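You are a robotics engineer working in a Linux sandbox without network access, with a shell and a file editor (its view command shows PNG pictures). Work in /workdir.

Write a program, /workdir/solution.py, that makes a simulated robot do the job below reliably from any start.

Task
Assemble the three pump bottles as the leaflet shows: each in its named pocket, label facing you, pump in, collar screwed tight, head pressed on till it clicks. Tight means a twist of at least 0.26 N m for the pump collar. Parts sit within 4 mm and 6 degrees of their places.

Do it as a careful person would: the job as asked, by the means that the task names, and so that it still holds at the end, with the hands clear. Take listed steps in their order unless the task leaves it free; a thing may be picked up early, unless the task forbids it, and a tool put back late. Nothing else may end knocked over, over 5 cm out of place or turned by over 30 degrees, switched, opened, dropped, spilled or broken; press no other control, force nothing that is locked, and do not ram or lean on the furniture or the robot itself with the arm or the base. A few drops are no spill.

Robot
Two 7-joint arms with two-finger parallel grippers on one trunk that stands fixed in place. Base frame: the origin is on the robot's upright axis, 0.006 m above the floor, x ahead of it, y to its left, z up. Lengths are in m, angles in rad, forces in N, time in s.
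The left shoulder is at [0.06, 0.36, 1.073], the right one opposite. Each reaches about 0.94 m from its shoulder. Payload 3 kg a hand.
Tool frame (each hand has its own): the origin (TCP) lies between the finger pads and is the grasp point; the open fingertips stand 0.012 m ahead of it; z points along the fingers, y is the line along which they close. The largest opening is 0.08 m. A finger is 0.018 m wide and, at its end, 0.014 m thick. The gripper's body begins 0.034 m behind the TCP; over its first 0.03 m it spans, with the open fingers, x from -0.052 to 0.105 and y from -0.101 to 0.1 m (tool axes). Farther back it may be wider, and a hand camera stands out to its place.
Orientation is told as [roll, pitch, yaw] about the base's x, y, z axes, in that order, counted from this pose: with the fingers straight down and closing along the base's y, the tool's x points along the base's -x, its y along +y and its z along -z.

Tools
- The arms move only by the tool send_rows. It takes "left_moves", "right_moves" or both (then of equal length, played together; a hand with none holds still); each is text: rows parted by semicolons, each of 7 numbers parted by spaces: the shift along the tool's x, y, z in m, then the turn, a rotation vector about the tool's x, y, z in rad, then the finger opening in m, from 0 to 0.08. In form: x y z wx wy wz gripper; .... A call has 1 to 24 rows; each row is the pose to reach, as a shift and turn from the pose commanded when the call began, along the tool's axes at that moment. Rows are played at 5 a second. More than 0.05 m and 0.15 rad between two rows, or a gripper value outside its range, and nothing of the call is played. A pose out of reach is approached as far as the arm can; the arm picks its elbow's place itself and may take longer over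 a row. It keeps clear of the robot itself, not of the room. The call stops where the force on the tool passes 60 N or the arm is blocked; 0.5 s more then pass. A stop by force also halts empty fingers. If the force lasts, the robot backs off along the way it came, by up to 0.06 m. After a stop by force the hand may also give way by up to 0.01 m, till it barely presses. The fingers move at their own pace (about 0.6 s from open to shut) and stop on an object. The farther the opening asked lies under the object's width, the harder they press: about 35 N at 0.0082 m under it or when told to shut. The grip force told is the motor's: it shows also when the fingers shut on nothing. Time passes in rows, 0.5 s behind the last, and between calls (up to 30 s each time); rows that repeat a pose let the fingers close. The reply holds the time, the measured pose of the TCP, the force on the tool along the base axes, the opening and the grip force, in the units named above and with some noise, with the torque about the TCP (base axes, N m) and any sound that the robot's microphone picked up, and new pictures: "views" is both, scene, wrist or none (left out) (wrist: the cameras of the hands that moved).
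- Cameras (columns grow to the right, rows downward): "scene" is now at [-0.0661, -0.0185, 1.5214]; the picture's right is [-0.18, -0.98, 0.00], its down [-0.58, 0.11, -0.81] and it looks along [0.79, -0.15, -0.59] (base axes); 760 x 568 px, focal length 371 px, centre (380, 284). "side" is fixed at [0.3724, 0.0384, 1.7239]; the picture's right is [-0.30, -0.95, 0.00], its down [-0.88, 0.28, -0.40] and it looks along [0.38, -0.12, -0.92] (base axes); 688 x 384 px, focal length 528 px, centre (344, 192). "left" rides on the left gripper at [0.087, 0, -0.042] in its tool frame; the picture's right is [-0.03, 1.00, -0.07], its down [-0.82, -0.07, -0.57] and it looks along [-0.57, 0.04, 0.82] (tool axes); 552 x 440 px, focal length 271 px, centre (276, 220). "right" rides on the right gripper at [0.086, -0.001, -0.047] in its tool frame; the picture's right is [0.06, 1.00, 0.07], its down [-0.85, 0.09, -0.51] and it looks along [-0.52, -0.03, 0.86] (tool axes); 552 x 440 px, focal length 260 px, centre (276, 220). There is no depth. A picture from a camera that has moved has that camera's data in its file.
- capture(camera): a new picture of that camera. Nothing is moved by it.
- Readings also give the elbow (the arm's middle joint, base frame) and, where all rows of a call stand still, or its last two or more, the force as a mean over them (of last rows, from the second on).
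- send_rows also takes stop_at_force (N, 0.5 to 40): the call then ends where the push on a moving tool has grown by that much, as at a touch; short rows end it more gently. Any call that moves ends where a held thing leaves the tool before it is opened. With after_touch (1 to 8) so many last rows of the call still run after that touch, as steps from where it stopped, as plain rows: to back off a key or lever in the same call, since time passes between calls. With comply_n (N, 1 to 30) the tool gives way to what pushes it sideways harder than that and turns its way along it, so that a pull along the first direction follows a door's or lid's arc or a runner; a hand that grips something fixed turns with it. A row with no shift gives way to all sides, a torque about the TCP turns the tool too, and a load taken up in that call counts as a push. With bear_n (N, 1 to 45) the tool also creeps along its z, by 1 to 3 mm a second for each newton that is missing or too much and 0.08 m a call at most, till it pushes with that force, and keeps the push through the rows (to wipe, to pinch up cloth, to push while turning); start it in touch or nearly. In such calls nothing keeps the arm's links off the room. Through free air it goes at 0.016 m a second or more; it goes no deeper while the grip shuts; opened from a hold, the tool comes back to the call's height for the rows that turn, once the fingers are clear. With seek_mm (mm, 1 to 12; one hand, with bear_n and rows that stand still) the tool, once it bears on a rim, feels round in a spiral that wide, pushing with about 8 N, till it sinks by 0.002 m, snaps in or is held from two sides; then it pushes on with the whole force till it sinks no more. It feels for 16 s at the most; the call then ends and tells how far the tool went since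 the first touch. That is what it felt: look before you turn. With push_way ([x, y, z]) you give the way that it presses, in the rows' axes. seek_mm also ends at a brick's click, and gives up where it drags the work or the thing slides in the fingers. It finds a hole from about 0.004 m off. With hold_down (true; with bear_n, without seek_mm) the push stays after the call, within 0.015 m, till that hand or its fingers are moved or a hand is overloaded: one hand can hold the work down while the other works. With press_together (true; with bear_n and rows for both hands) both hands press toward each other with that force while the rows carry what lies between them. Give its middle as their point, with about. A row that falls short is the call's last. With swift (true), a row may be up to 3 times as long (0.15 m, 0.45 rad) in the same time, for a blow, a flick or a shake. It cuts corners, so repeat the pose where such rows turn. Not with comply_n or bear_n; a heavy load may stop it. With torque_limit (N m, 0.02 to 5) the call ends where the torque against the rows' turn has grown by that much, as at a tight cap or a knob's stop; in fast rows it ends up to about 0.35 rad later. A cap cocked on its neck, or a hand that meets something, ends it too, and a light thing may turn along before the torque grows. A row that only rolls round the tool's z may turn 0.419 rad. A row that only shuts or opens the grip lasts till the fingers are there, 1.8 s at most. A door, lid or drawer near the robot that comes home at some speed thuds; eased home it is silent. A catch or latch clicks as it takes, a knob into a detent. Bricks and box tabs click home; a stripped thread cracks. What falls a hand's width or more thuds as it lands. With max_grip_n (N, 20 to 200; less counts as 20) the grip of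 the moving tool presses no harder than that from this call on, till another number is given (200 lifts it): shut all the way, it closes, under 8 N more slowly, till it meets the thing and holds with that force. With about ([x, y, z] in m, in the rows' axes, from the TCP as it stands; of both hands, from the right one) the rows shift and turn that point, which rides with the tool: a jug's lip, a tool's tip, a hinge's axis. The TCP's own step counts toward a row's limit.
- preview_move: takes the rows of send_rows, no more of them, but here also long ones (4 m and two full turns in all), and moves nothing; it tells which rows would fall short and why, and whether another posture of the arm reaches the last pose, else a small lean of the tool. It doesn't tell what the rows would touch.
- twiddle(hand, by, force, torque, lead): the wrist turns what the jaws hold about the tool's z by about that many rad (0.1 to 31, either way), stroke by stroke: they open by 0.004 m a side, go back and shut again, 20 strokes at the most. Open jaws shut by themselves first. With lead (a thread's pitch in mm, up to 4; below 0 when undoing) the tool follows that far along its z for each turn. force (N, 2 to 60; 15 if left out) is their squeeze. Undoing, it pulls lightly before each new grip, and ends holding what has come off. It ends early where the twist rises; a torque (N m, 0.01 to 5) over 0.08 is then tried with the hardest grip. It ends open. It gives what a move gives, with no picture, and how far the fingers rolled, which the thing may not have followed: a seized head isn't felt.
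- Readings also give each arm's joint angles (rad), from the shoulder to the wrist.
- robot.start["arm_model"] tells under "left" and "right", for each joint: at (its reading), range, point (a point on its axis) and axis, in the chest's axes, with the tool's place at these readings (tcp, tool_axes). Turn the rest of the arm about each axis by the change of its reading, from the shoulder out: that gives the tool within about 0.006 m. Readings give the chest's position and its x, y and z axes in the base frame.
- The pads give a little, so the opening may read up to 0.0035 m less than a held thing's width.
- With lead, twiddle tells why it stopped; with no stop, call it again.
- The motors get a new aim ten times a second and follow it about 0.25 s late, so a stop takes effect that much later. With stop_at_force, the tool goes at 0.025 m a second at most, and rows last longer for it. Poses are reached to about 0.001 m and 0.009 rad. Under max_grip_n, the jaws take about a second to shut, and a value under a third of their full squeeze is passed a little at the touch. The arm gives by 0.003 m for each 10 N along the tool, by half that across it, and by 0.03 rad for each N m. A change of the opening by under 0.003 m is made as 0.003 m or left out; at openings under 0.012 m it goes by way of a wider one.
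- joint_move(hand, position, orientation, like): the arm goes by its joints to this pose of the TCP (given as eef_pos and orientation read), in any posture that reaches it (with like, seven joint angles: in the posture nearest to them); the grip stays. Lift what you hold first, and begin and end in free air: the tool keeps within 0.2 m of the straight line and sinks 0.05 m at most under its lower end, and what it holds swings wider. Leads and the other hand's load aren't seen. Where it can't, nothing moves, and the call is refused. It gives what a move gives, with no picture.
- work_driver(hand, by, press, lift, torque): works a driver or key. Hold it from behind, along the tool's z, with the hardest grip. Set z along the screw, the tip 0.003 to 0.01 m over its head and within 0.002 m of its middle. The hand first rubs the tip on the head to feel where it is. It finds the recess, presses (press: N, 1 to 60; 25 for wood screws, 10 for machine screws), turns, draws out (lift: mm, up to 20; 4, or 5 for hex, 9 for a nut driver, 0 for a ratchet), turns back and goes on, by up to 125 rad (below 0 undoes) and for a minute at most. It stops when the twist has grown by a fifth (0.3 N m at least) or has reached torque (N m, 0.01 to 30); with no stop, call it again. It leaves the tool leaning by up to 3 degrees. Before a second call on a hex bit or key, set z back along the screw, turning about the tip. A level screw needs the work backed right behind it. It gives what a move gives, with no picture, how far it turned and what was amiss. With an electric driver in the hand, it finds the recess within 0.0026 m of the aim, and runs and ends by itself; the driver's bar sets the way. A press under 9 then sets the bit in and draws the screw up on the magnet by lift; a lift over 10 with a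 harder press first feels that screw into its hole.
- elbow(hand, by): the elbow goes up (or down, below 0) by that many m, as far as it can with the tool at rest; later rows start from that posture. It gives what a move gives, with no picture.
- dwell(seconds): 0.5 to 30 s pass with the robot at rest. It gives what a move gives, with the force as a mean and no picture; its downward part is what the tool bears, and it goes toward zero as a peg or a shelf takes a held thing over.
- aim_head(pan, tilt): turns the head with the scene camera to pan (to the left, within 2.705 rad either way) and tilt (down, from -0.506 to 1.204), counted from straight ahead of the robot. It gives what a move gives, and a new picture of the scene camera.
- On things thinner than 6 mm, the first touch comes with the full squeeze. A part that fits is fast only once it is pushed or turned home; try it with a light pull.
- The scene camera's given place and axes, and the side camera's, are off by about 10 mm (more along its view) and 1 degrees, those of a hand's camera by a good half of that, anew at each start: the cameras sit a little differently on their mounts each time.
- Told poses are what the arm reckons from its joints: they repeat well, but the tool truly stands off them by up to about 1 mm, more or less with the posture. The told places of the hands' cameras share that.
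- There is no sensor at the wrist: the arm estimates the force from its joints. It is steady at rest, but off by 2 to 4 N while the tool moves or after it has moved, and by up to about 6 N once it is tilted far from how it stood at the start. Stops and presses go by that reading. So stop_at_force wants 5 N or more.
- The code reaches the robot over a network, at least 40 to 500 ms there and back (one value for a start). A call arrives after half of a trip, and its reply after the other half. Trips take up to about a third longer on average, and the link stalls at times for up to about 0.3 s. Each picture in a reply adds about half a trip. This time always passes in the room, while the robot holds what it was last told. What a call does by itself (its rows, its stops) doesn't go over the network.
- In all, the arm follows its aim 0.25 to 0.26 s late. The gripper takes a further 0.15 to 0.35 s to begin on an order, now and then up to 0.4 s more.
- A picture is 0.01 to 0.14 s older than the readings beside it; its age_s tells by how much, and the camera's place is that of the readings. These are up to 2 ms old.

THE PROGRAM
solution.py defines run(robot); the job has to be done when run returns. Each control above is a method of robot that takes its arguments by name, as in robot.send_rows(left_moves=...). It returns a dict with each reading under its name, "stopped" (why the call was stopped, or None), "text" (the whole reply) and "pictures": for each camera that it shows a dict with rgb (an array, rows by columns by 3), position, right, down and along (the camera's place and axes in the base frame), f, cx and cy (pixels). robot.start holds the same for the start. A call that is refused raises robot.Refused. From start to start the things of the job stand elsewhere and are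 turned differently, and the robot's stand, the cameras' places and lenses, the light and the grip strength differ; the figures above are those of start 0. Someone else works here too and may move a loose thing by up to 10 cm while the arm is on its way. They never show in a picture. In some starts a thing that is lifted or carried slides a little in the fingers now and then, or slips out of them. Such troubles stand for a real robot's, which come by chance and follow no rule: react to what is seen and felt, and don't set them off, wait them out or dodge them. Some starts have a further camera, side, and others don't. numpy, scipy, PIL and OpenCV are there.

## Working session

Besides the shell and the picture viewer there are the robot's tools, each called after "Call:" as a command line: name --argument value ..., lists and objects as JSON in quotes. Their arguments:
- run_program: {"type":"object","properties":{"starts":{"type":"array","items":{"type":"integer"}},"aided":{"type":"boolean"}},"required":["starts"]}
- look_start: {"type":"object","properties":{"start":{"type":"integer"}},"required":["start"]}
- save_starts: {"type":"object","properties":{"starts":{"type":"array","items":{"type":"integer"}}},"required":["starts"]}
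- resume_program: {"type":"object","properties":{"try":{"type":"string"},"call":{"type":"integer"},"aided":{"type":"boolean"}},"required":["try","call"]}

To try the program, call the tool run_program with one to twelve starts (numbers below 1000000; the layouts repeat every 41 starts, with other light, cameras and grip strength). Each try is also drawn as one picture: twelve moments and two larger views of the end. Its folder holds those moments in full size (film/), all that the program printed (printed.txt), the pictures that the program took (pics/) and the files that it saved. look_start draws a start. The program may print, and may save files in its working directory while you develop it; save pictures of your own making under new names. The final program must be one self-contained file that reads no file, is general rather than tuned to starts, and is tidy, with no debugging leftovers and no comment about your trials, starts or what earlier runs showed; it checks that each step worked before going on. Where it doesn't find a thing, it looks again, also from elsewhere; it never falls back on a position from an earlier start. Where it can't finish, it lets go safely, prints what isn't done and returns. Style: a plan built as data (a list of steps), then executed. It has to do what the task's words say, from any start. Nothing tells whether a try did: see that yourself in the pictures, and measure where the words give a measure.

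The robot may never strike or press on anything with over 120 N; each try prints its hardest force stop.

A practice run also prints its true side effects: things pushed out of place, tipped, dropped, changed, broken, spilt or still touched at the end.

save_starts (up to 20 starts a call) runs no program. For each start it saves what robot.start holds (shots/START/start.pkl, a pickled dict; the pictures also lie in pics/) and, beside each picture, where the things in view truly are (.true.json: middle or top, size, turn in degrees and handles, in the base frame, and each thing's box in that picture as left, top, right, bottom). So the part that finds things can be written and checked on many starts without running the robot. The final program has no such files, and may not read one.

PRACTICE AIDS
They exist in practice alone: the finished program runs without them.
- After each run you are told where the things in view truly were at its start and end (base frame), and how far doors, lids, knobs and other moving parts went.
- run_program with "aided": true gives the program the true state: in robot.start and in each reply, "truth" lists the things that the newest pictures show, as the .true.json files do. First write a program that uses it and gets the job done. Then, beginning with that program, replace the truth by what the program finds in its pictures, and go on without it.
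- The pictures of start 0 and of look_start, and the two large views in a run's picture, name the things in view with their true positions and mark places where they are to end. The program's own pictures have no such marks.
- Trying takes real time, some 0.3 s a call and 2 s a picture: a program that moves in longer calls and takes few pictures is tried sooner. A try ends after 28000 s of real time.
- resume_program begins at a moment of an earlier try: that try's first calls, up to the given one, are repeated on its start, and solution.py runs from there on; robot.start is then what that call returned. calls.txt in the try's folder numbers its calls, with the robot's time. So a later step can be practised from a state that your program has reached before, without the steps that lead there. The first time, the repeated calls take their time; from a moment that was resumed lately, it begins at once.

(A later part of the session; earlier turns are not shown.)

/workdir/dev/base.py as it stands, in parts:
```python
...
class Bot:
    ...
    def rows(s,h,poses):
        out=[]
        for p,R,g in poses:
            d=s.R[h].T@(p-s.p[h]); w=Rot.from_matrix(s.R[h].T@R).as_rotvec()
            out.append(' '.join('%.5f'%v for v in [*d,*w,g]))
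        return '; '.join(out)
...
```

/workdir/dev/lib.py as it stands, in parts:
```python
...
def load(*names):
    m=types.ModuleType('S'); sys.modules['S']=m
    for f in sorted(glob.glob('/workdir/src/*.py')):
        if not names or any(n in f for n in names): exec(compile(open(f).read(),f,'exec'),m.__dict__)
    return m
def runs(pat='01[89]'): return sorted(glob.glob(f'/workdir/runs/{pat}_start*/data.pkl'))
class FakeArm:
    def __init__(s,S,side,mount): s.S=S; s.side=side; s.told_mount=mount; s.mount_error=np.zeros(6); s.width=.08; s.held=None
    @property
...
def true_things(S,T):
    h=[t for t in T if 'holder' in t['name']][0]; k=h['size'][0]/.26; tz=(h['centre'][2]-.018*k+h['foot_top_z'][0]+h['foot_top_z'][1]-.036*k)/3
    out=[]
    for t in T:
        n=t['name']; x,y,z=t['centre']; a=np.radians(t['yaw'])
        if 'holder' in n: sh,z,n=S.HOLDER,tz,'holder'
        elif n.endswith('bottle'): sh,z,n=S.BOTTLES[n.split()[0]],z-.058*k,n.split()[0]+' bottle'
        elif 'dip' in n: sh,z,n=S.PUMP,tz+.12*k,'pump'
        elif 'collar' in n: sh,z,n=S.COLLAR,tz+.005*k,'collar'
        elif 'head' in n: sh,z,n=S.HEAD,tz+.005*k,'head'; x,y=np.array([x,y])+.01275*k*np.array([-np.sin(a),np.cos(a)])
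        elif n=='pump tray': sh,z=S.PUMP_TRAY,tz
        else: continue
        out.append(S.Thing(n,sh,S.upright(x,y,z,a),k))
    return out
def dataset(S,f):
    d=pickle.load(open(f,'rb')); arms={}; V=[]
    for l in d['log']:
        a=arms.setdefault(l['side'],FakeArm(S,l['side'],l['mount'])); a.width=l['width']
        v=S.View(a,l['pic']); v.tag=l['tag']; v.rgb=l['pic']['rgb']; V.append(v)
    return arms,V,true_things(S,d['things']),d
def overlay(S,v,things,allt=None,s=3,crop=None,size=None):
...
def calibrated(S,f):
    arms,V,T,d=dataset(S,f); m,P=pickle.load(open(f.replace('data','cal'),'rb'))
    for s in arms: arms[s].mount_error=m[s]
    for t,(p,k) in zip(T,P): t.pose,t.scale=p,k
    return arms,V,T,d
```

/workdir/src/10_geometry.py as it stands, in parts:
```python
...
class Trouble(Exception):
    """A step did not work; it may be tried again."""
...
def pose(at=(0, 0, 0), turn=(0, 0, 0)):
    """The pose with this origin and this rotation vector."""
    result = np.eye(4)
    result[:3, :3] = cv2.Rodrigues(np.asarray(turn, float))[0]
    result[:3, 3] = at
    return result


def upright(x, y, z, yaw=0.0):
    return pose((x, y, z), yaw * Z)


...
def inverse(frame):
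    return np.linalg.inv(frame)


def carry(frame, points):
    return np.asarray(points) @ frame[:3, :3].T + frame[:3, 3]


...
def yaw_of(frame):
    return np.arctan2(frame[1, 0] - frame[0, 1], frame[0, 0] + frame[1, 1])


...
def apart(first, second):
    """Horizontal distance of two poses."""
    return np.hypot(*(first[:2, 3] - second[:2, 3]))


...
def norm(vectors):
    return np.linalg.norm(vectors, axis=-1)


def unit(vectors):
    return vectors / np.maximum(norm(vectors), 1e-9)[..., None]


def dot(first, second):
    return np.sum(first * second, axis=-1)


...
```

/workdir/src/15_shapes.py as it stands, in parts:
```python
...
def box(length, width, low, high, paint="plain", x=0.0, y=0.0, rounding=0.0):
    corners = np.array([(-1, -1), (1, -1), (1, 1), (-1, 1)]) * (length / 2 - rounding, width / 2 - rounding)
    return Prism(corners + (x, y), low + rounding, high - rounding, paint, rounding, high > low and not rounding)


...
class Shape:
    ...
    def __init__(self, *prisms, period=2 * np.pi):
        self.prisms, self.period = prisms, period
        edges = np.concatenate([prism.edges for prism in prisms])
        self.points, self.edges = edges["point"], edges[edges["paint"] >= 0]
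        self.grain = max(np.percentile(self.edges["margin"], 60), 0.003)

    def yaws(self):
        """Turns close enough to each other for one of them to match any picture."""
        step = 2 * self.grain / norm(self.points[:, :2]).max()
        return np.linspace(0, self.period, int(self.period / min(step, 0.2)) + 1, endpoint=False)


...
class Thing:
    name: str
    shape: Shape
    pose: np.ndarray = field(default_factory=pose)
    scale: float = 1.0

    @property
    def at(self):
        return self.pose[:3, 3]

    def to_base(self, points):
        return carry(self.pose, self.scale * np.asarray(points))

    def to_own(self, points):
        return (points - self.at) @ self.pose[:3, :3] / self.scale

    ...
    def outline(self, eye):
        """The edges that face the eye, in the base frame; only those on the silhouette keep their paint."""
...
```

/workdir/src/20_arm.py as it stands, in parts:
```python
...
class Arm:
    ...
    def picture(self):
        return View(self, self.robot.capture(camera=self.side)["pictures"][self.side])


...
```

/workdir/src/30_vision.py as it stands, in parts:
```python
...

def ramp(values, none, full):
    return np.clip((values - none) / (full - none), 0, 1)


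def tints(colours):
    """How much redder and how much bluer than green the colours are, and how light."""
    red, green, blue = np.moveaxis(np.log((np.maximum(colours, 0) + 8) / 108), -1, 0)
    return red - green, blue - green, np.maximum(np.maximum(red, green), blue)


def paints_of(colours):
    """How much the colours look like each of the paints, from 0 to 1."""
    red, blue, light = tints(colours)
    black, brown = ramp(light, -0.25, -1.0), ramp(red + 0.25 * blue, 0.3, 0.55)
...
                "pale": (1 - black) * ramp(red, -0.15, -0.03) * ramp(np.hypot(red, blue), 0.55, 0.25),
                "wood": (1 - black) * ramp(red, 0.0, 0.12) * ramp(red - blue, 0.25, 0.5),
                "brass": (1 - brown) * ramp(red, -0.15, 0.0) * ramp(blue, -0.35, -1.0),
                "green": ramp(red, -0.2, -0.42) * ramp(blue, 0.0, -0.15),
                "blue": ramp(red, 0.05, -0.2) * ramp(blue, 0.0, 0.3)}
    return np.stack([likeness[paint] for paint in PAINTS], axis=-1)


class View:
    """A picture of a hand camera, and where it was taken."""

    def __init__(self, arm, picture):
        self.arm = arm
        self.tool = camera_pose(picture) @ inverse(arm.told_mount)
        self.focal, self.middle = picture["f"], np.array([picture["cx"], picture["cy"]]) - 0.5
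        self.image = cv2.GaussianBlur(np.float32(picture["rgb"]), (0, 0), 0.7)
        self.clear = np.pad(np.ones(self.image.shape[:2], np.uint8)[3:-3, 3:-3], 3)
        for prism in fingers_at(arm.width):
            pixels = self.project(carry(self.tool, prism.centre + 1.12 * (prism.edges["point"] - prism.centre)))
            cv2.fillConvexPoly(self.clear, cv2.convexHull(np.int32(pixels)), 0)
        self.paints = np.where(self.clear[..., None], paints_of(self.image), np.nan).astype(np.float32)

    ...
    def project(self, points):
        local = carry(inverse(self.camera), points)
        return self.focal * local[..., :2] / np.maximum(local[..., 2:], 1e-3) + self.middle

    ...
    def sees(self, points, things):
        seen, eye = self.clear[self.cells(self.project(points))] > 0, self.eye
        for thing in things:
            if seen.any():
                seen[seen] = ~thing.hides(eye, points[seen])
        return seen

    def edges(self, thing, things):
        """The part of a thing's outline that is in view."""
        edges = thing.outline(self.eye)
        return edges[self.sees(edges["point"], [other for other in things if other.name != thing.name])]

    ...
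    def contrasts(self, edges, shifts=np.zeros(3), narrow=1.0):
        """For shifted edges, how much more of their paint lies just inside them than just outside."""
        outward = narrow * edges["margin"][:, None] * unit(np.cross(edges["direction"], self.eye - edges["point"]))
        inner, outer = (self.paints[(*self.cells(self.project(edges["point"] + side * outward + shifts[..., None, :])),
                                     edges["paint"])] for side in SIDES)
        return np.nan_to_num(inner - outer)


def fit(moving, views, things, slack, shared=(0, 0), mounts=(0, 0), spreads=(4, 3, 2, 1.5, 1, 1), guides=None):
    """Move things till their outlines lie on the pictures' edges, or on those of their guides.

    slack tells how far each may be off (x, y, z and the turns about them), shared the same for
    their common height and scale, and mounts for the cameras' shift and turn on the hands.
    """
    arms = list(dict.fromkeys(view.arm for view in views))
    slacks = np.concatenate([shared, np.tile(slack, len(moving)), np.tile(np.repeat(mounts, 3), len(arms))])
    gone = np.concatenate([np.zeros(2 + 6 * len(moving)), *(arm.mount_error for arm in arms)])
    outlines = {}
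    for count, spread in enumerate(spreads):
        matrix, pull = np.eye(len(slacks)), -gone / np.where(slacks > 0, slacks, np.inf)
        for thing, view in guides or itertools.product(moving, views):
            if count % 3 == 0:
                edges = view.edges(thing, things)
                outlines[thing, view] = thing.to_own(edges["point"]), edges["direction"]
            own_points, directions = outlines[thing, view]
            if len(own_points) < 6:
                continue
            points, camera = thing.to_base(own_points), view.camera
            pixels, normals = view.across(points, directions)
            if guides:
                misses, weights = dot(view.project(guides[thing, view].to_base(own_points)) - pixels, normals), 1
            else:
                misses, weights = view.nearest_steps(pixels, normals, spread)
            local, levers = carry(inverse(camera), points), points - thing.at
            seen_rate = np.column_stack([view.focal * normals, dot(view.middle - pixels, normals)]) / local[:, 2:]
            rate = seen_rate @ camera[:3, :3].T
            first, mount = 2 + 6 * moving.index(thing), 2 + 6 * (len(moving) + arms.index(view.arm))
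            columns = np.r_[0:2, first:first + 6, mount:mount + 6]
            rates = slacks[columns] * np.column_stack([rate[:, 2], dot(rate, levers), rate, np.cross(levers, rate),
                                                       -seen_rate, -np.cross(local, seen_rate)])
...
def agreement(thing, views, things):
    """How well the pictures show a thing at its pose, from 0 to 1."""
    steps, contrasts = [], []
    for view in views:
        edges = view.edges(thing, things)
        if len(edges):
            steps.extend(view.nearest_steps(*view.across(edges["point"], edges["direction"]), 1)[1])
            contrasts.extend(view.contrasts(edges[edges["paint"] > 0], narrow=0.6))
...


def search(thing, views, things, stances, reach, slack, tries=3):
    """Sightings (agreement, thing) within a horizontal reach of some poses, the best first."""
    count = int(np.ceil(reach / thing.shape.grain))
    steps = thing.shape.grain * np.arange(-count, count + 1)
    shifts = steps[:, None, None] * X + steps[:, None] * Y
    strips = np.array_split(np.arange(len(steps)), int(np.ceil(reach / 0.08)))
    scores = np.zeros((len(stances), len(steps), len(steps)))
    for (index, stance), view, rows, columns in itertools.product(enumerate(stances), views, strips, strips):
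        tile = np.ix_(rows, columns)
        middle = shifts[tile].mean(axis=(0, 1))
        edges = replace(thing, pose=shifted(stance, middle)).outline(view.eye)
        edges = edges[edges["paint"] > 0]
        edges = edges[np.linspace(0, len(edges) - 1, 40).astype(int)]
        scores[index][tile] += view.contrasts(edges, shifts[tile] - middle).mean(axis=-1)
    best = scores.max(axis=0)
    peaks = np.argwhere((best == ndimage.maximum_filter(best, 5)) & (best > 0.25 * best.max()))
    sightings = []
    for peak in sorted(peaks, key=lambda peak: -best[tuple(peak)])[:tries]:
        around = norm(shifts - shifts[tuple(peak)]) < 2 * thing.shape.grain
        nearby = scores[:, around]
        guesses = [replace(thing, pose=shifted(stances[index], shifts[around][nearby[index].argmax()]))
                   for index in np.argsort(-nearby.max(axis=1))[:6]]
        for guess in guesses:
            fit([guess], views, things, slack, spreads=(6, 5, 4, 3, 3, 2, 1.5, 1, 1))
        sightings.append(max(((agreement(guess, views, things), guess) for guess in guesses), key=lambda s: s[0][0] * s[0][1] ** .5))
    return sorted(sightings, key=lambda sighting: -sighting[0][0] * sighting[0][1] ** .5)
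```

View /workdir/view/a.png

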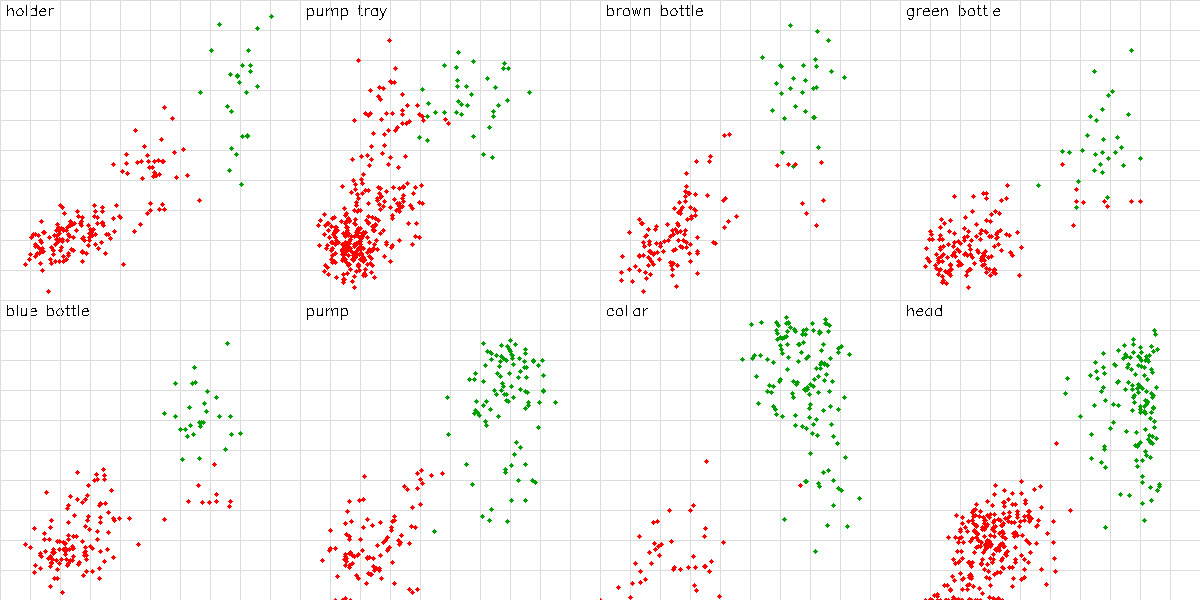

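```bash
cd /workdir && python - <<'E'
s=open('src/30_vision.py').read()
s=s.replace('''        self.image = cv2.GaussianBlur(np.float32(picture["rgb"]), (0, 0), 0.7)
''','''        self.image = cv2.GaussianBlur(np.float32(picture["rgb"]), (0, 0), 0.7)
        if arm.balance is None:
            arm.balance = TABLE_GREEN / table_colour(self.image)
        self.image *= arm.balance
''')
s=s.replace('''class View:''','''def table_colour(image):
    """The colour of the table, which is the greenest large thing in an overview."""
    red, _, light = tints(image)
    lit = light > np.percentile(light, 30)
    return np.median(image[lit & (red < np.percentile(red[lit], 20))], axis=0)


class View:''').replace("def ramp(","TABLE_GREEN = np.float32([108, 126, 100])\n\n\ndef ramp(")
open('src/30_vision.py','w').write(s)
E
sed -i 's/s.held=None$/s.held=None; s.balance=None/' dev/lib.py; cat > dev/v7.py <<'E'
from lib import *
S=load(); rows=[];rows2=[];G=[]
for f in runs():
    arms,V,T,d=calibrated(S,f); row=[]
    VV=[v for v in V if v.tag in('survey','bottles','kit')]
    def best(t,P,n):
        P=t.to_base(P); n=t.pose[:3,:3]@n; c=P.mean((0,1))
        sc=[S.unit(v.eye-c)@n*v.sees(P[::8,::8].reshape(-1,3),T).mean()/S.norm(v.eye-c) for v in VV]
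        v=VV[np.argmax(sc)]
        return (cv2.remap(v.image,np.float32(v.project(P)),None,cv2.INTER_LINEAR)*(max(sc)>.2)).clip(0,255)[...,::-1].astype(np.uint8)
    for t in T:
        if 'bottle' in t.name:
            x,z=np.meshgrid(np.arange(-30,30)*.001,np.arange(100,0,-1)*.001)
            for q in range(4):
                R=S.pose(turn=q*np.pi/2*S.Z)[:3,:3]; row.append(best(t,np.stack([x,0*x-.026,z],-1)@R.T,-R[:,1]))
    x,z=np.meshgrid(np.arange(-195,195)/1500,np.arange(50,0,-1)/1390)
    row.append(np.vstack([best(T[0],np.stack([s*x,0*x-s*.046,z],-1),-s*S.Y) for s in(1,-1)]))
    rows.append(np.hstack(row))
    for st,i in((100,4),(103,4),(133,6),(139,4)):
        if str(st) in f: G.append(overlay(S,V[i],[],s=1.3,crop=np.mean([t.at for t in T if t.name in('head','collar')],0),size=(330,275)))
cv2.imwrite('../view/a.png',np.hstack([np.vstack(rows[:11]),np.vstack(G)]))
E
cd dev; python v7.py
```

```text
(no output)
```

View /workdir/view/a.png

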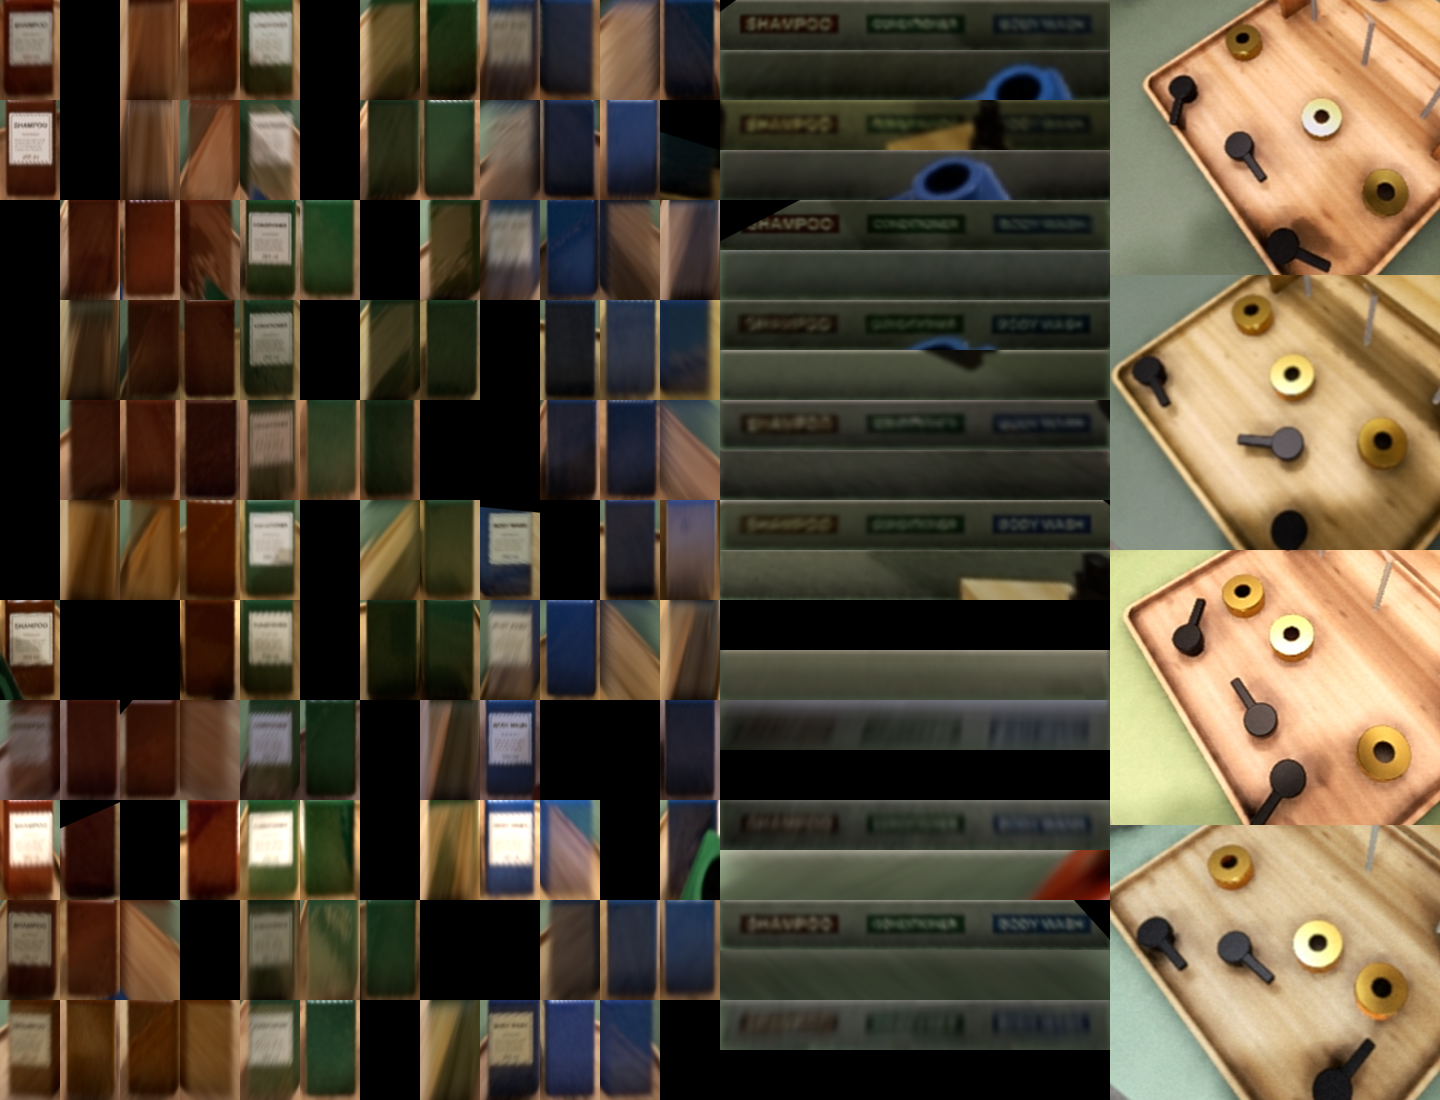

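```bash
cd /workdir && python - <<'E'
s=open('src/30_vision.py').read()
s=s.replace('''    """How much the colours look like each of the paints, from 0 to 1."""''','''    """How much the colours look like each of the paints; a difference of 1 is a clear one."""''')
s=s.replace('''    black, brown = ramp(light, -0.25, -1.0), ramp(red + 0.25 * blue, 0.3, 0.55)
    likeness = {"plain": 0 * black, "black": black, "brown": brown,''','''    lit, brown = ramp(light, -1.0, -0.25), ramp(red + 0.25 * blue, 0.25, 0.5)
    likeness = {"plain": 0 * lit, "black": -light / 0.7, "brown": brown,''').replace("(1 - black) *","lit *")
s=s.replace("return np.nan_to_num(inner - outer)","return np.clip(np.nan_to_num(inner - outer), -1, 1)")
s=s.replace("return sum(steps) / (len(steps) + 5), max(sum(contrasts), 0) / (len(contrasts) + 5)","return sum(steps) / (len(steps) + 5) * np.sqrt(max(sum(contrasts), 0) / (len(contrasts) + 5))")
a=s.index("        sightings.append(max(")
s=s[:a]+'''            guess.agreement = agreement(guess, views, things)
        sightings.append(max(guesses, key=lambda guess: guess.agreement))
    return sorted(sightings, key=lambda sighting: -sighting.agreement)
'''
s=s.replace('"""Sightings (agreement, thing) within','"""Sightings of a thing within')
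open('src/30_vision.py','w').write(s)
s=open('src/15_shapes.py').read()
s=s.replace('''    scale: float = 1.0
''','''    scale: float = 1.0
    rests_on: object = None
    agreement: float = 0.0
''').replace('''        self.points, self.edges = edges["point"], edges[edges["paint"] >= 0]
''','''        self.edges = edges[edges["paint"] >= 0]
        points = edges["point"] + edges["rounding"][:, None] * edges["faces"].sum(axis=1)
        self.points = points[np.unique(np.round(points / 0.004), axis=0, return_index=True)[1]]
''')
open('src/15_shapes.py','w').write(s)
E
cat > src/40_bench.py <<'E'

# ---------------------------------------------------------------- what is known of the table

SEEN = 0.36
STANDING = (0.02, 0.02, 0, 0, 0, 0.3)
FLOATING = (0.03, 0.03, 0.02, 0, 0, 0.3)
MOUNT_SLACK = (0.005, 0.007)
CELL = 0.005
GROUND = np.stack(np.meshgrid(np.arange(0.4, 1.1, CELL), np.arange(-0.6, 0.8, CELL), 0, indexing="ij"), -1)[:, :, 0]


def ground_cells(points):
    cells = np.round((points[..., :2] - GROUND[0, 0, :2]) / CELL).astype(int)
    return tuple(np.clip(cells[..., axis], 0, GROUND.shape[axis] - 1) for axis in range(2))


def front_grid(xs, zs, depth):
    """Points on a thing's front, in its own frame, row by row."""
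    return np.array([[(x, -depth, z) for x in xs] for z in zs])


class Bench:
    """Where the things are, and where there is room."""

    def __init__(self):
        self.things, self.table, self.scale = [], 0.0, 1.0
        self.holder = self.tray = None
        self.order = COLOURS
        self.room = np.zeros(GROUND.shape[:2])
        self.backdrop = np.zeros((0, 3))

    def named(self, name):
        return next(thing for thing in self.things if thing.name == name)

    def load(self, thing):
        """Everything that rests on a thing."""
        direct = [other for other in self.things if other.rests_on is thing]
        return direct + [more for other in direct for more in self.load(other)]

    def move(self, thing, to):
        change = to @ inverse(thing.pose)
        for each in (thing, *self.load(thing)):
            each.pose = change @ each.pose

    def add(self, names, shape, views, at, reach, rests_on=None):
        """Find so many standing things of a shape around a point."""
        sample = Thing(names[0], shape, scale=self.scale, rests_on=rests_on)
        stances = [upright(*at, yaw) for yaw in shape.yaws()]
        found = []
        for seen in search(sample, views, self.things, stances, reach, FLOATING, tries=3 * len(names) + 1):
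            if seen.agreement > 0.7 * SEEN and all(apart(seen.pose, other.pose) > 0.02 for other in found):
                found.append(seen)
        if len(found) < len(names):
            raise Trouble(f"the {names[len(found)]} is not to be seen")
        found = [replace(seen, name=name, pose=upright(*seen.at[:2], at[2], yaw_of(seen.pose)))
                 for seen, name in zip(found, names)]
        self.things += found
        return found

    def find_holder(self, views):
        stances = [upright(0.77, 0.1, height, yaw) for height in (0.70, 0.74, 0.78) for yaw in HOLDER.yaws()]
        sightings = [seen for view in views[1:-1]
                     for seen in search(Thing("holder", HOLDER), [view], [], stances, 0.24, FLOATING, tries=2)]
        self.holder = max(sightings, key=lambda seen: seen.agreement, default=None)
        if self.holder is None or self.holder.agreement < SEEN:
            raise Trouble("the holder is not to be seen")
        self.things = [self.holder]
        self.calibrate(views, 0.06)

    def find_parts(self, left_views, right_views):
        (x, y, _), floor = self.holder.at, self.table + TRAY_FLOOR * self.scale
        for colour in COLOURS:
            self.add([f"{colour} bottle"], BOTTLES[colour], left_views, (x - 0.05, y + 0.3, floor), 0.3)
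        ordinals = ("first", "second", "third")
        pumps = self.add([f"{which} pump" for which in ordinals], PUMP, right_views,
                         (x, y - 0.3, self.table + RACK_TOP * self.scale), 0.24)
        right, middle, left = sorted((pump.at for pump in pumps), key=lambda at: at[1])
        if norm(left + right - 2 * middle) > 0.02:
            raise Trouble("the pumps are not to be seen in their rack")
        rack = upright(*middle[:2], self.table, np.arctan2(*(right - left)[1::-1]))
        self.tray = Thing("pump tray", PUMP_TRAY, rack @ pose(-RACK_LINE * self.scale * Y), self.scale)
        self.things.append(self.tray)
        for pump in pumps:
            pump.rests_on = self.tray
        for name, shape in (("collar", COLLAR), ("head", HEAD)):
            self.add([f"{which} {name}" for which in ordinals], shape, right_views,
                     self.tray.to_base((0, -0.03, TRAY_FLOOR)), 0.14, self.tray)

    def calibrate(self, views, reach):
        """Fit the things, their scale, the table's height and the cameras' mounts to all views at once."""
        guides = {}
        for thing, view in itertools.product(self.things, views):
            if thing is not self.tray and len(view.edges(thing, self.things)) > 0.6 * len(thing.outline(view.eye)):
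                for seen in search(thing, [view], self.things, [thing.pose], reach, FLOATING, tries=2)[:1]:
                    if seen.agreement > SEEN:
                        guides[thing, view] = seen
        if len({view for _, view in guides}) < len(views) / 2:
            raise Trouble("the pictures do not agree")
        fit(self.things, views, self.things, STANDING, (0.05, 0.1), MOUNT_SLACK, (30, 20, 10, 6, 4, 3), guides)
        fit(self.things, views, self.things, STANDING, (0.01, 0.02), MOUNT_SLACK)
        self.table, self.scale = self.holder.at[2], self.holder.scale

    def map_table(self, views):
        """Note how much bare table there is around each spot, and what stands behind the work."""
        points = (GROUND + self.table * Z).reshape(-1, 3)
        looks, green, wood = np.zeros((3, len(points)))
        table_red, table_blue, _ = tints(TABLE_GREEN)
        for view in views:
            seen, colours = view.sees(points, self.things), view.colours(points)
            red, blue, _ = tints(colours)
            looks += seen
            green += seen & (abs(red - table_red + 0.02) < 0.09) & (abs(blue - table_blue + 0.03) < 0.15)
            wood += seen & (red - blue > 0.3) & (red > 0.05)
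        under = [(abs(thing.to_own(points)[:, :2]) < thing.shape.points[:, :2].max(axis=0) + rim).all(axis=1)
                 for thing, rim in ((self.holder, 0.008), (self.tray, 0.002))]
        bare = ndimage.median_filter(((green > 0.5 * looks) | under[0]).reshape(self.room.shape), 5)
        self.room = CELL * ndimage.distance_transform_edt(np.pad(bare & ~under[1].reshape(bare.shape), 1))[1:-1, 1:-1]
        low = bare | ((green + wood > 0.4 * looks) | under[1]).reshape(bare.shape)
        behind = ndimage.binary_opening(~low & (GROUND[..., 0] > self.holder.at[0]), iterations=5)
        face = GROUND[behind & ~ndimage.binary_erosion(behind, border_value=1)][::2]
        self.backdrop = np.vstack([face + (self.table + height) * Z for height in np.arange(0.03, 0.28, 0.03)])

    def face_tints(self, thing, turn, grid, views):
        """For each view that shows a side of a thing: how squarely it does, and the tints on a grid there."""
        side = replace(thing, pose=thing.pose @ pose(turn=turn * Z))
        points = side.to_base(grid)
        for view in views:
            facing = unit(points.mean(axis=(0, 1)) - view.eye) @ side.pose[:3, 1]
            if facing > 0.25 and view.sees(points.reshape(-1, 3), self.things).all():
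                yield facing, np.array(tints(view.colours(points)))

    def read_label(self, bottle, views):
        """Evidence for the label on each of a bottle's sides: above 0 it is there, at 0 the side is unseen."""
        grid = front_grid(np.linspace(-0.015, 0.015, 7), (0.030, 0.041, 0.083, 0.093), 0.026)
        evidence = np.zeros(4)
        for side in range(4):
            for facing, (_, _, light) in self.face_tints(bottle, side * np.pi / 2, grid, views):
                lighter = min(np.median(light[1] - light[0]), np.median(light[2] - light[3]))
                evidence[side] += facing * np.clip(lighter / 0.08 - 1, -1, 2)
        return evidence

    def read_plates(self, views):
        """Evidence for the name plates on the holder's front and back, with the order of their colours."""
        grid = front_grid(POCKET_PITCH * (np.arange(36) / 12 - 1.5 + 1 / 24), (0.015, 0.024, 0.031), 0.046)
        hues = {"brown": (0.8, -0.3), "green": (-0.8, -0.5), "blue": (-0.4, 0.9)}
        orders = list(itertools.permutations(COLOURS))
        evidence = np.zeros((2, len(orders)))
        for side in range(2):
            for facing, tint in self.face_tints(self.holder, side * np.pi, grid, views):
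                plates = np.median((tint[:2, :2].mean(axis=1) - tint[:2, 2]).reshape(2, 3, 12)[..., 2:-2], axis=-1).T
                match = np.array([np.sum((plates - plates.mean(axis=0)) * [hues[colour] for colour in order])
                                  for order in orders])
                evidence[side] += facing * np.maximum(match / 0.1 - 1, -1)
        return evidence.max(axis=1), orders[evidence.max(axis=0).argmax()]
E
cat > dev/v8.py <<'E'
from lib import *
import time
S=load(); ims=[]
for f in runs():
    arms,V,T,d=dataset(S,f); t0=time.time(); B=S.Bench()
    O=[v for v in V if v.tag=='survey']; A=O+[v for v in V if v.tag in('kit','bottles')]
    try:
        B.find_holder(O); e0=((B.holder.at-T[0].at)*1e3).round(0); t1=time.time()
        B.find_parts(O[2:],O[:2]); t2=time.time(); ag=min(t.agreement for t in B.things if t is not B.tray)
        B.calibrate(A,.03); t3=time.time(); B.map_table(A)
    except S.Trouble as e: print(f,e); continue
    E=np.array([min((t.at-x.at for x in T if x.shape is t.shape),key=S.norm) for t in B.things])*1e3
    lab=[]
    for c in S.COLOURS:
        b=B.named(c+' bottle'); tr=[x for x in T if x.shape is b.shape][0]; q=int(round((S.yaw_of(tr.pose)-S.yaw_of(b.pose))/(np.pi/2)))
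        lab.append(np.roll(B.read_label(b,A),-q).round(1))
    ev,order=B.read_plates(A); q=int(round((S.yaw_of(T[0].pose)-S.yaw_of(B.holder.pose))/np.pi))
    print(f[23:26],np.diff([t0,t1,t2,t3,time.time()]).round(0),e0,'%.2f'%ag,E.mean(0).round(1),abs(E[:,:2]).max().round(1),'%.3f'%(B.scale/T[0].scale),*lab,np.roll(ev,q).round(1),order==S.COLOURS)
    im=cv2.cvtColor(np.uint8(np.where(B.room>0,100+np.minimum(B.room*1500,155),0)),cv2.COLOR_GRAY2BGR); im[S.ground_cells(B.backdrop)]=(0,0,255)
    for t in d['things']:
        if 'tray' in t['name'] or 'leaf' in t['name'] or 'holder' in t['name']:
            b=S.box(*t['size'][:2],0,0); im[S.ground_cells(S.carry(S.upright(*t['centre'],np.radians(t['yaw'])),b.edges['point']))]=(0,255,0)
    ims.append(im[::-1,::-1]); pickle.dump((B.room,B.backdrop),open(f.replace('data','map'),'wb'))
grid([cv2.resize(i,None,fx=1.4,fy=1.4) for i in ims],4)
E
cd dev; python v8.py
```

```text
100 [2. 6. 2. 0.] [-5. -9.  8.] 0.48 [-5.7 10.9 21.3] 26.8 0.980 [-1.1  0.   0.1 -1.4] [-0.6  0.  -0.5 -2.5] [-0.3 -0.4  0.  -1.5] [-0.9 -0.2] False
101 [3. 6. 2. 0.] [-0.  8.  2.] 0.44 [ 0.2 -0.5 -3.3] 9.9 1.001 [-1.4  0.   0.   0. ] [-0.2  0.  -0.4 -1.9] [ 0.  -1.4 -1.4  0. ] [-1.  -0.4] False
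102 [3. 6. 2. 0.] [-3.  4.  4.] 0.53 [0.4 0.7 1.4] 14.3 1.002 [ 0.   0.  -2.6  0. ] [-2.  -0.7  0.  -0.4] [-1.  -1.8  0.2  0. ] [1.2 0. ] True
103 [3. 6. 2. 0.] [-8. 16. 10.] 0.48 [-0.   1.2  3.8] 4.5 0.984 [ 0.   0.  -0.7 -1.8] [-1.3  0.   0.  -1.7] [ 0.  -1.  -1.6 -0.4] [-0.1 -0.4] False
124 [3. 6. 2. 0.] [-2. -0.  9.] 0.49 [-2.9 -1.5  7.7] 14.1 0.989 [ 0.  -0.4 -0.9 -1.6] [-0.5 -1.4 -1.7  0. ] [ 0.  -0.7 -2.2  0. ] [-0.  -0.2] False
127 [3. 6. 2. 0.] [ 10.  -0. -17.] 0.30 [-1.9  3.1 -3. ] 14.7 0.992 [ 0.  -0.3  0.  -1. ] [-0.9  0.  -0.3 -1. ] [ 0.  -0.3 -1.5 -0.6] [0.3 0. ] True
130 [3. 6. 2. 0.] [ 1. 17. -0.] 0.50 [ 0.6 -2.7 -4.8] 16.5 1.002 [-1.  0.  0. -1.] [-1.   0.  -0.4 -0.8] [-0.3 -1.6 -0.3  0. ] [ 0.  -1.5] True
133 [3. 6. 2. 0.] [ -3.  -3. -10.] 0.41 [ 5.7 -8.  -5.3] 86.2 0.997 [-0.3 -1.7 -1.5  0. ] [-1.5 -1.4  0.   0. ] [-1.3  0.   0.  -1.5] [0. 0.] True
136 [3. 6. 2. 0.] [ 2. -3.  0.] 0.33 [ 2.2 -2.2 10.2] 28.1 0.985 [-0.7 -0.8  0.  -0.4] [-0.3 -1.3  0.   0. ] [-0.9 -0.8  0.   0. ] [-1.4  0. ] True
/workdir/runs/019_start139/data.pkl the second pump is not to be seen
/workdir/runs/019_start147/data.pkl the brown bottle is not to be seen
150 [3. 6. 2. 0.] [ 2. -5. -0.] 0.45 [2.5 2.5 4.8] 20.4 0.995 [-2.   0.  -0.3 -1.9] [ 0.  -0.6 -1.4 -1.2] [ 0.  -1.  -1.6 -0.5] [-0.2  0. ] True
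153 [3. 6. 2. 0.] [-2.  3.  3.] 0.48 [-0.8  1.8  1.3] 7.3 0.989 [ 0.   0.  -0.6 -2.2] [ 1.1 -0.3 -0.8  0. ] [ 0.   0.  -1.2 -2.1] [ 0.3 -0.7] False
157 [3. 6. 2. 0.] [-8. -4.  7.] 0.48 [-0.3  2.6  5. ] 18.8 1.003 [ 0.   0.  -1.1 -0.3] [-1.1  0.   0.  -1.2] [ 0.  -0.3 -1.  -0.9] [ 0.  -0.3] True
```

```bash
cd /workdir/dev && cat > v9.py <<'E'
from lib import *
S=load(); f=runs()[2]
arms,V,T,d=dataset(S,f); B=S.Bench(); m,_=pickle.load(open(f.replace('data','cal'),'rb'))
O=[v for v in V if v.tag=='survey']; A=O+[v for v in V if v.tag in('kit','bottles')]
fit=S.fit; u=[1e3]*3+[57.3]*3
def f2(mv,views,*a,**k):
    fit(mv,views,*a,**k)
    if len(a)>3:
        print([(x.mount_error*u).round(1) for x in arms.values()],mv[0].scale,mv[0].at)
        if len(a)>5: print([sum(v is w for _,w in a[5]) for v in views])
S.fit=f2
print([(x*u).round(1) for x in m.values()],T[0].scale,T[0].at)
B.find_holder(O); B.find_parts(O[2:],O[:2]); B.calibrate(A,.03)
for t in B.things: print(t.name,(min((t.at-x.at for x in T if x.shape is t.shape),key=S.norm)*1e3).round(1),round(t.agreement,2))
E
python v9.py
```

```text
[array([-0.4, -3.3, -2.8,  0.3, -0.1, -0. ]), array([ 6.6, -3.9,  5.8, -0.6, -0.4, -0.1])] 1.0615384615384615 [0.759  0.101  0.7346]
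[array([ -9.3, -16. ,  -6.1,   0.5,  -0.2,  -0.6]), array([10.2, 14.5,  5.9, -1. , -0. , -0.1])] 1.0594300669686747 [0.7606 0.0998 0.735 ]
[0, 1, 1, 1]
[array([ -6.9, -15.7,  -3.9,   1.3,   0.5,  -0.4]), array([ 7.5, 14.9,  5.5, -0.8, -0. ,  0.1])] 1.0592056617714078 [0.7561 0.1046 0.7384]
[array([22.7, 71.8, -6.8, -3.2, -1.7,  0.7]), array([ -1.8, -76.7,  -8.1,   1.6,  -2.1,  -0.9])] 1.0602116554722825 [0.7582 0.1014 0.7351]
[10, 10, 9, 4, 8, 9, 3, 4, 3]
[array([19.9, 75.1, -5. , -2.8, -1.1,  0.4]), array([ -1.9, -73.7,  -8.2,   1.7,  -2.1,  -0.8])] 1.064097323050176 [0.7555 0.1031 0.7359]
holder [-3.5  2.1  1.4] 0.78
brown bottle [ 1.2 -2.7  1.8] 0.69
green bottle [ 0.9 -0.8  1.8] 0.56
blue bottle [ 2.2 -2.7  1.8] 0.6
first pump [2.1 3.4 1.1] 0.63
second pump [0.9 1.2 1.1] 0.59
third pump [5.2 4.  1.1] 0.53
pump tray [-14.3  -2.2   1.4] 0.0
first collar [-0.7  1.3  1.4] 0.65
second collar [1.4 3.1 1.4] 0.6
third collar [1.3 0.6 1.4] 0.57
first head [2.7 1.3 1.4] 0.78
second head [2.5 0.7 1.4] 0.77
third head [2.9 0.3 1.4] 0.74
```

```bash
cd /workdir && python - <<'E'
s=open('src/30_vision.py').read()
s=s.replace('''    outlines = {}
''','''    outlines, first_cameras = {}, {view: view.camera for view in views}
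''')
s=s.replace('''                misses, weights = dot(view.project(guides[thing, view].to_base(own_points)) - pixels, normals), 1
''','''                aims = carry(camera @ inverse(first_cameras[view]), guides[thing, view].to_base(own_points))
                misses, weights = dot(view.project(aims) - pixels, normals), 1
''')
open('src/30_vision.py','w').write(s)
E
cd dev; python v8.py
```

```text
100 [3. 6. 2. 0.] [-7.  3.  4.] 0.54 [ 0.3 -0.3 -1.9] 1.3 1.002 [ 2.1  0.   0.  -0.8] [ 3.5  0.   0.  -1.4] [ 1.6 -0.5  0.  -0.8] [ 5.1 -0.3] True
101 [3. 6. 2. 0.] [-2. -0.  0.] 0.44 [ 0.7  0.1 -0. ] 1.2 1.001 [1.9 0.  0.  0. ] [ 0.5  0.  -0.3 -1.5] [ 0.  -1.5 -0.8  0. ] [ 0.9 -0.4] True
102 [3. 6. 2. 0.] [ 2. -2.  0.] 0.57 [0.4 0.4 1. ] 3.0 0.995 [ 0.  -0.3 -1.9 -0.2] [ 3.4 -0.9  0.  -0.2] [ 0.5 -1.7  0.   0. ] [ 3.9 -0.4] True
103 [3. 6. 2. 0.] [-3.  5.  0.] 0.46 [ 0.7  0.1 -1.5] 1.2 0.998 [ 0.   0.  -0.9 -0.2] [ 1.9  0.  -0.  -1.3] [ 0.  -1.4 -1.6 -0.4] [ 9.3 -0.5] True
124 [3. 6. 2. 0.] [-0. -1.  1.] 0.48 [-0.3 -0.6  0.7] 1.3 1.000 [ 0.  -0.3 -1.1 -1.2] [ 0.6 -1.  -0.7  0. ] [ 0.  -0.6 -2.3  0. ] [ 1.2 -0.5] True
127 [3. 6. 2. 0.] [ 4. -2. -7.] 0.43 [-0.2  0.5  1.9] 2.3 0.997 [ 0.   0.   0.  -1.5] [3.2 0.  0.  0.1] [ 0.   0.  -0.7 -1.1] [ 5.9 -1.1] True
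130 [3. 6. 2. 0.] [-0.  0. -3.] 0.50 [-0.1  0.3 -1. ] 0.8 0.999 [ 3.  0.  0. -1.] [ 0.9  0.  -0.6 -0.4] [ 0. -1.  0.  0.] [ 0.  -1.2] True
133 [3. 6. 2. 0.] [-0. -1. -6.] 0.45 [0.5 0.1 0.9] 1.4 0.999 [ 0.5 -0.9 -1.1  0. ] [ 0.5 -1.1  0.   0. ] [ 3.8  0.   0.  -1.2] [0. 0.] True
136 [3. 6. 1. 0.] [-2. -4.  8.] 0.48 [0.1 0.3 0. ] 1.0 0.999 [ 2.5 -0.3  0.  -0.1] [ 2.5 -0.8  0.   0. ] [ 4.3 -0.6  0.   0. ] [1.8 0. ] True
139 [3. 6. 2. 0.] [-3. -0.  3.] 0.45 [ 0.4  0.  -3. ] 1.1 0.996 [ 1.5 -1.4  0.   0. ] [ 0.6 -0.4 -0.8  0. ] [ 0.  -0.1 -1.5 -0.8] [4.2 0. ] True
147 [3. 6. 2. 0.] [-4. -1.  2.] 0.44 [ 0.3  0.3 -0.1] 1.0 0.998 [ 0.7 -0.4 -0.4 -0.3] [ 0.6 -0.7  0.   0. ] [ 1.1 -2.4 -0.5  0. ] [3.5 0. ] True
150 [3. 6. 2. 0.] [ 3.  4. -1.] 0.46 [ 0.3  0.6 -0.9] 2.5 0.991 [ 4.3  0.   0.  -0.8] [ 0.   0.  -0.5 -0.8] [ 0.  -0.7 -0.3 -0.5] [ 1.6 -0.5] True
153 [3. 6. 2. 0.] [ 2. -1. -1.] 0.54 [-0.6 -0.6  2.3] 1.5 0.997 [ 0.8  0.  -0.3 -1.6] [ 1.1 -0.6 -0.4  0. ] [ 0.   0.  -1.1 -2. ] [ 9.2 -1.2] True
157 [3. 6. 2. 0.] [-0.  1.  3.] 0.53 [-0.5  0.4 -0.5] 1.4 1.001 [ 0.7  0.  -0.4 -0.4] [ 3.1  0.   0.  -0.9] [ 0.   0.  -0.4 -1.2] [ 0.  -0.8] True
```

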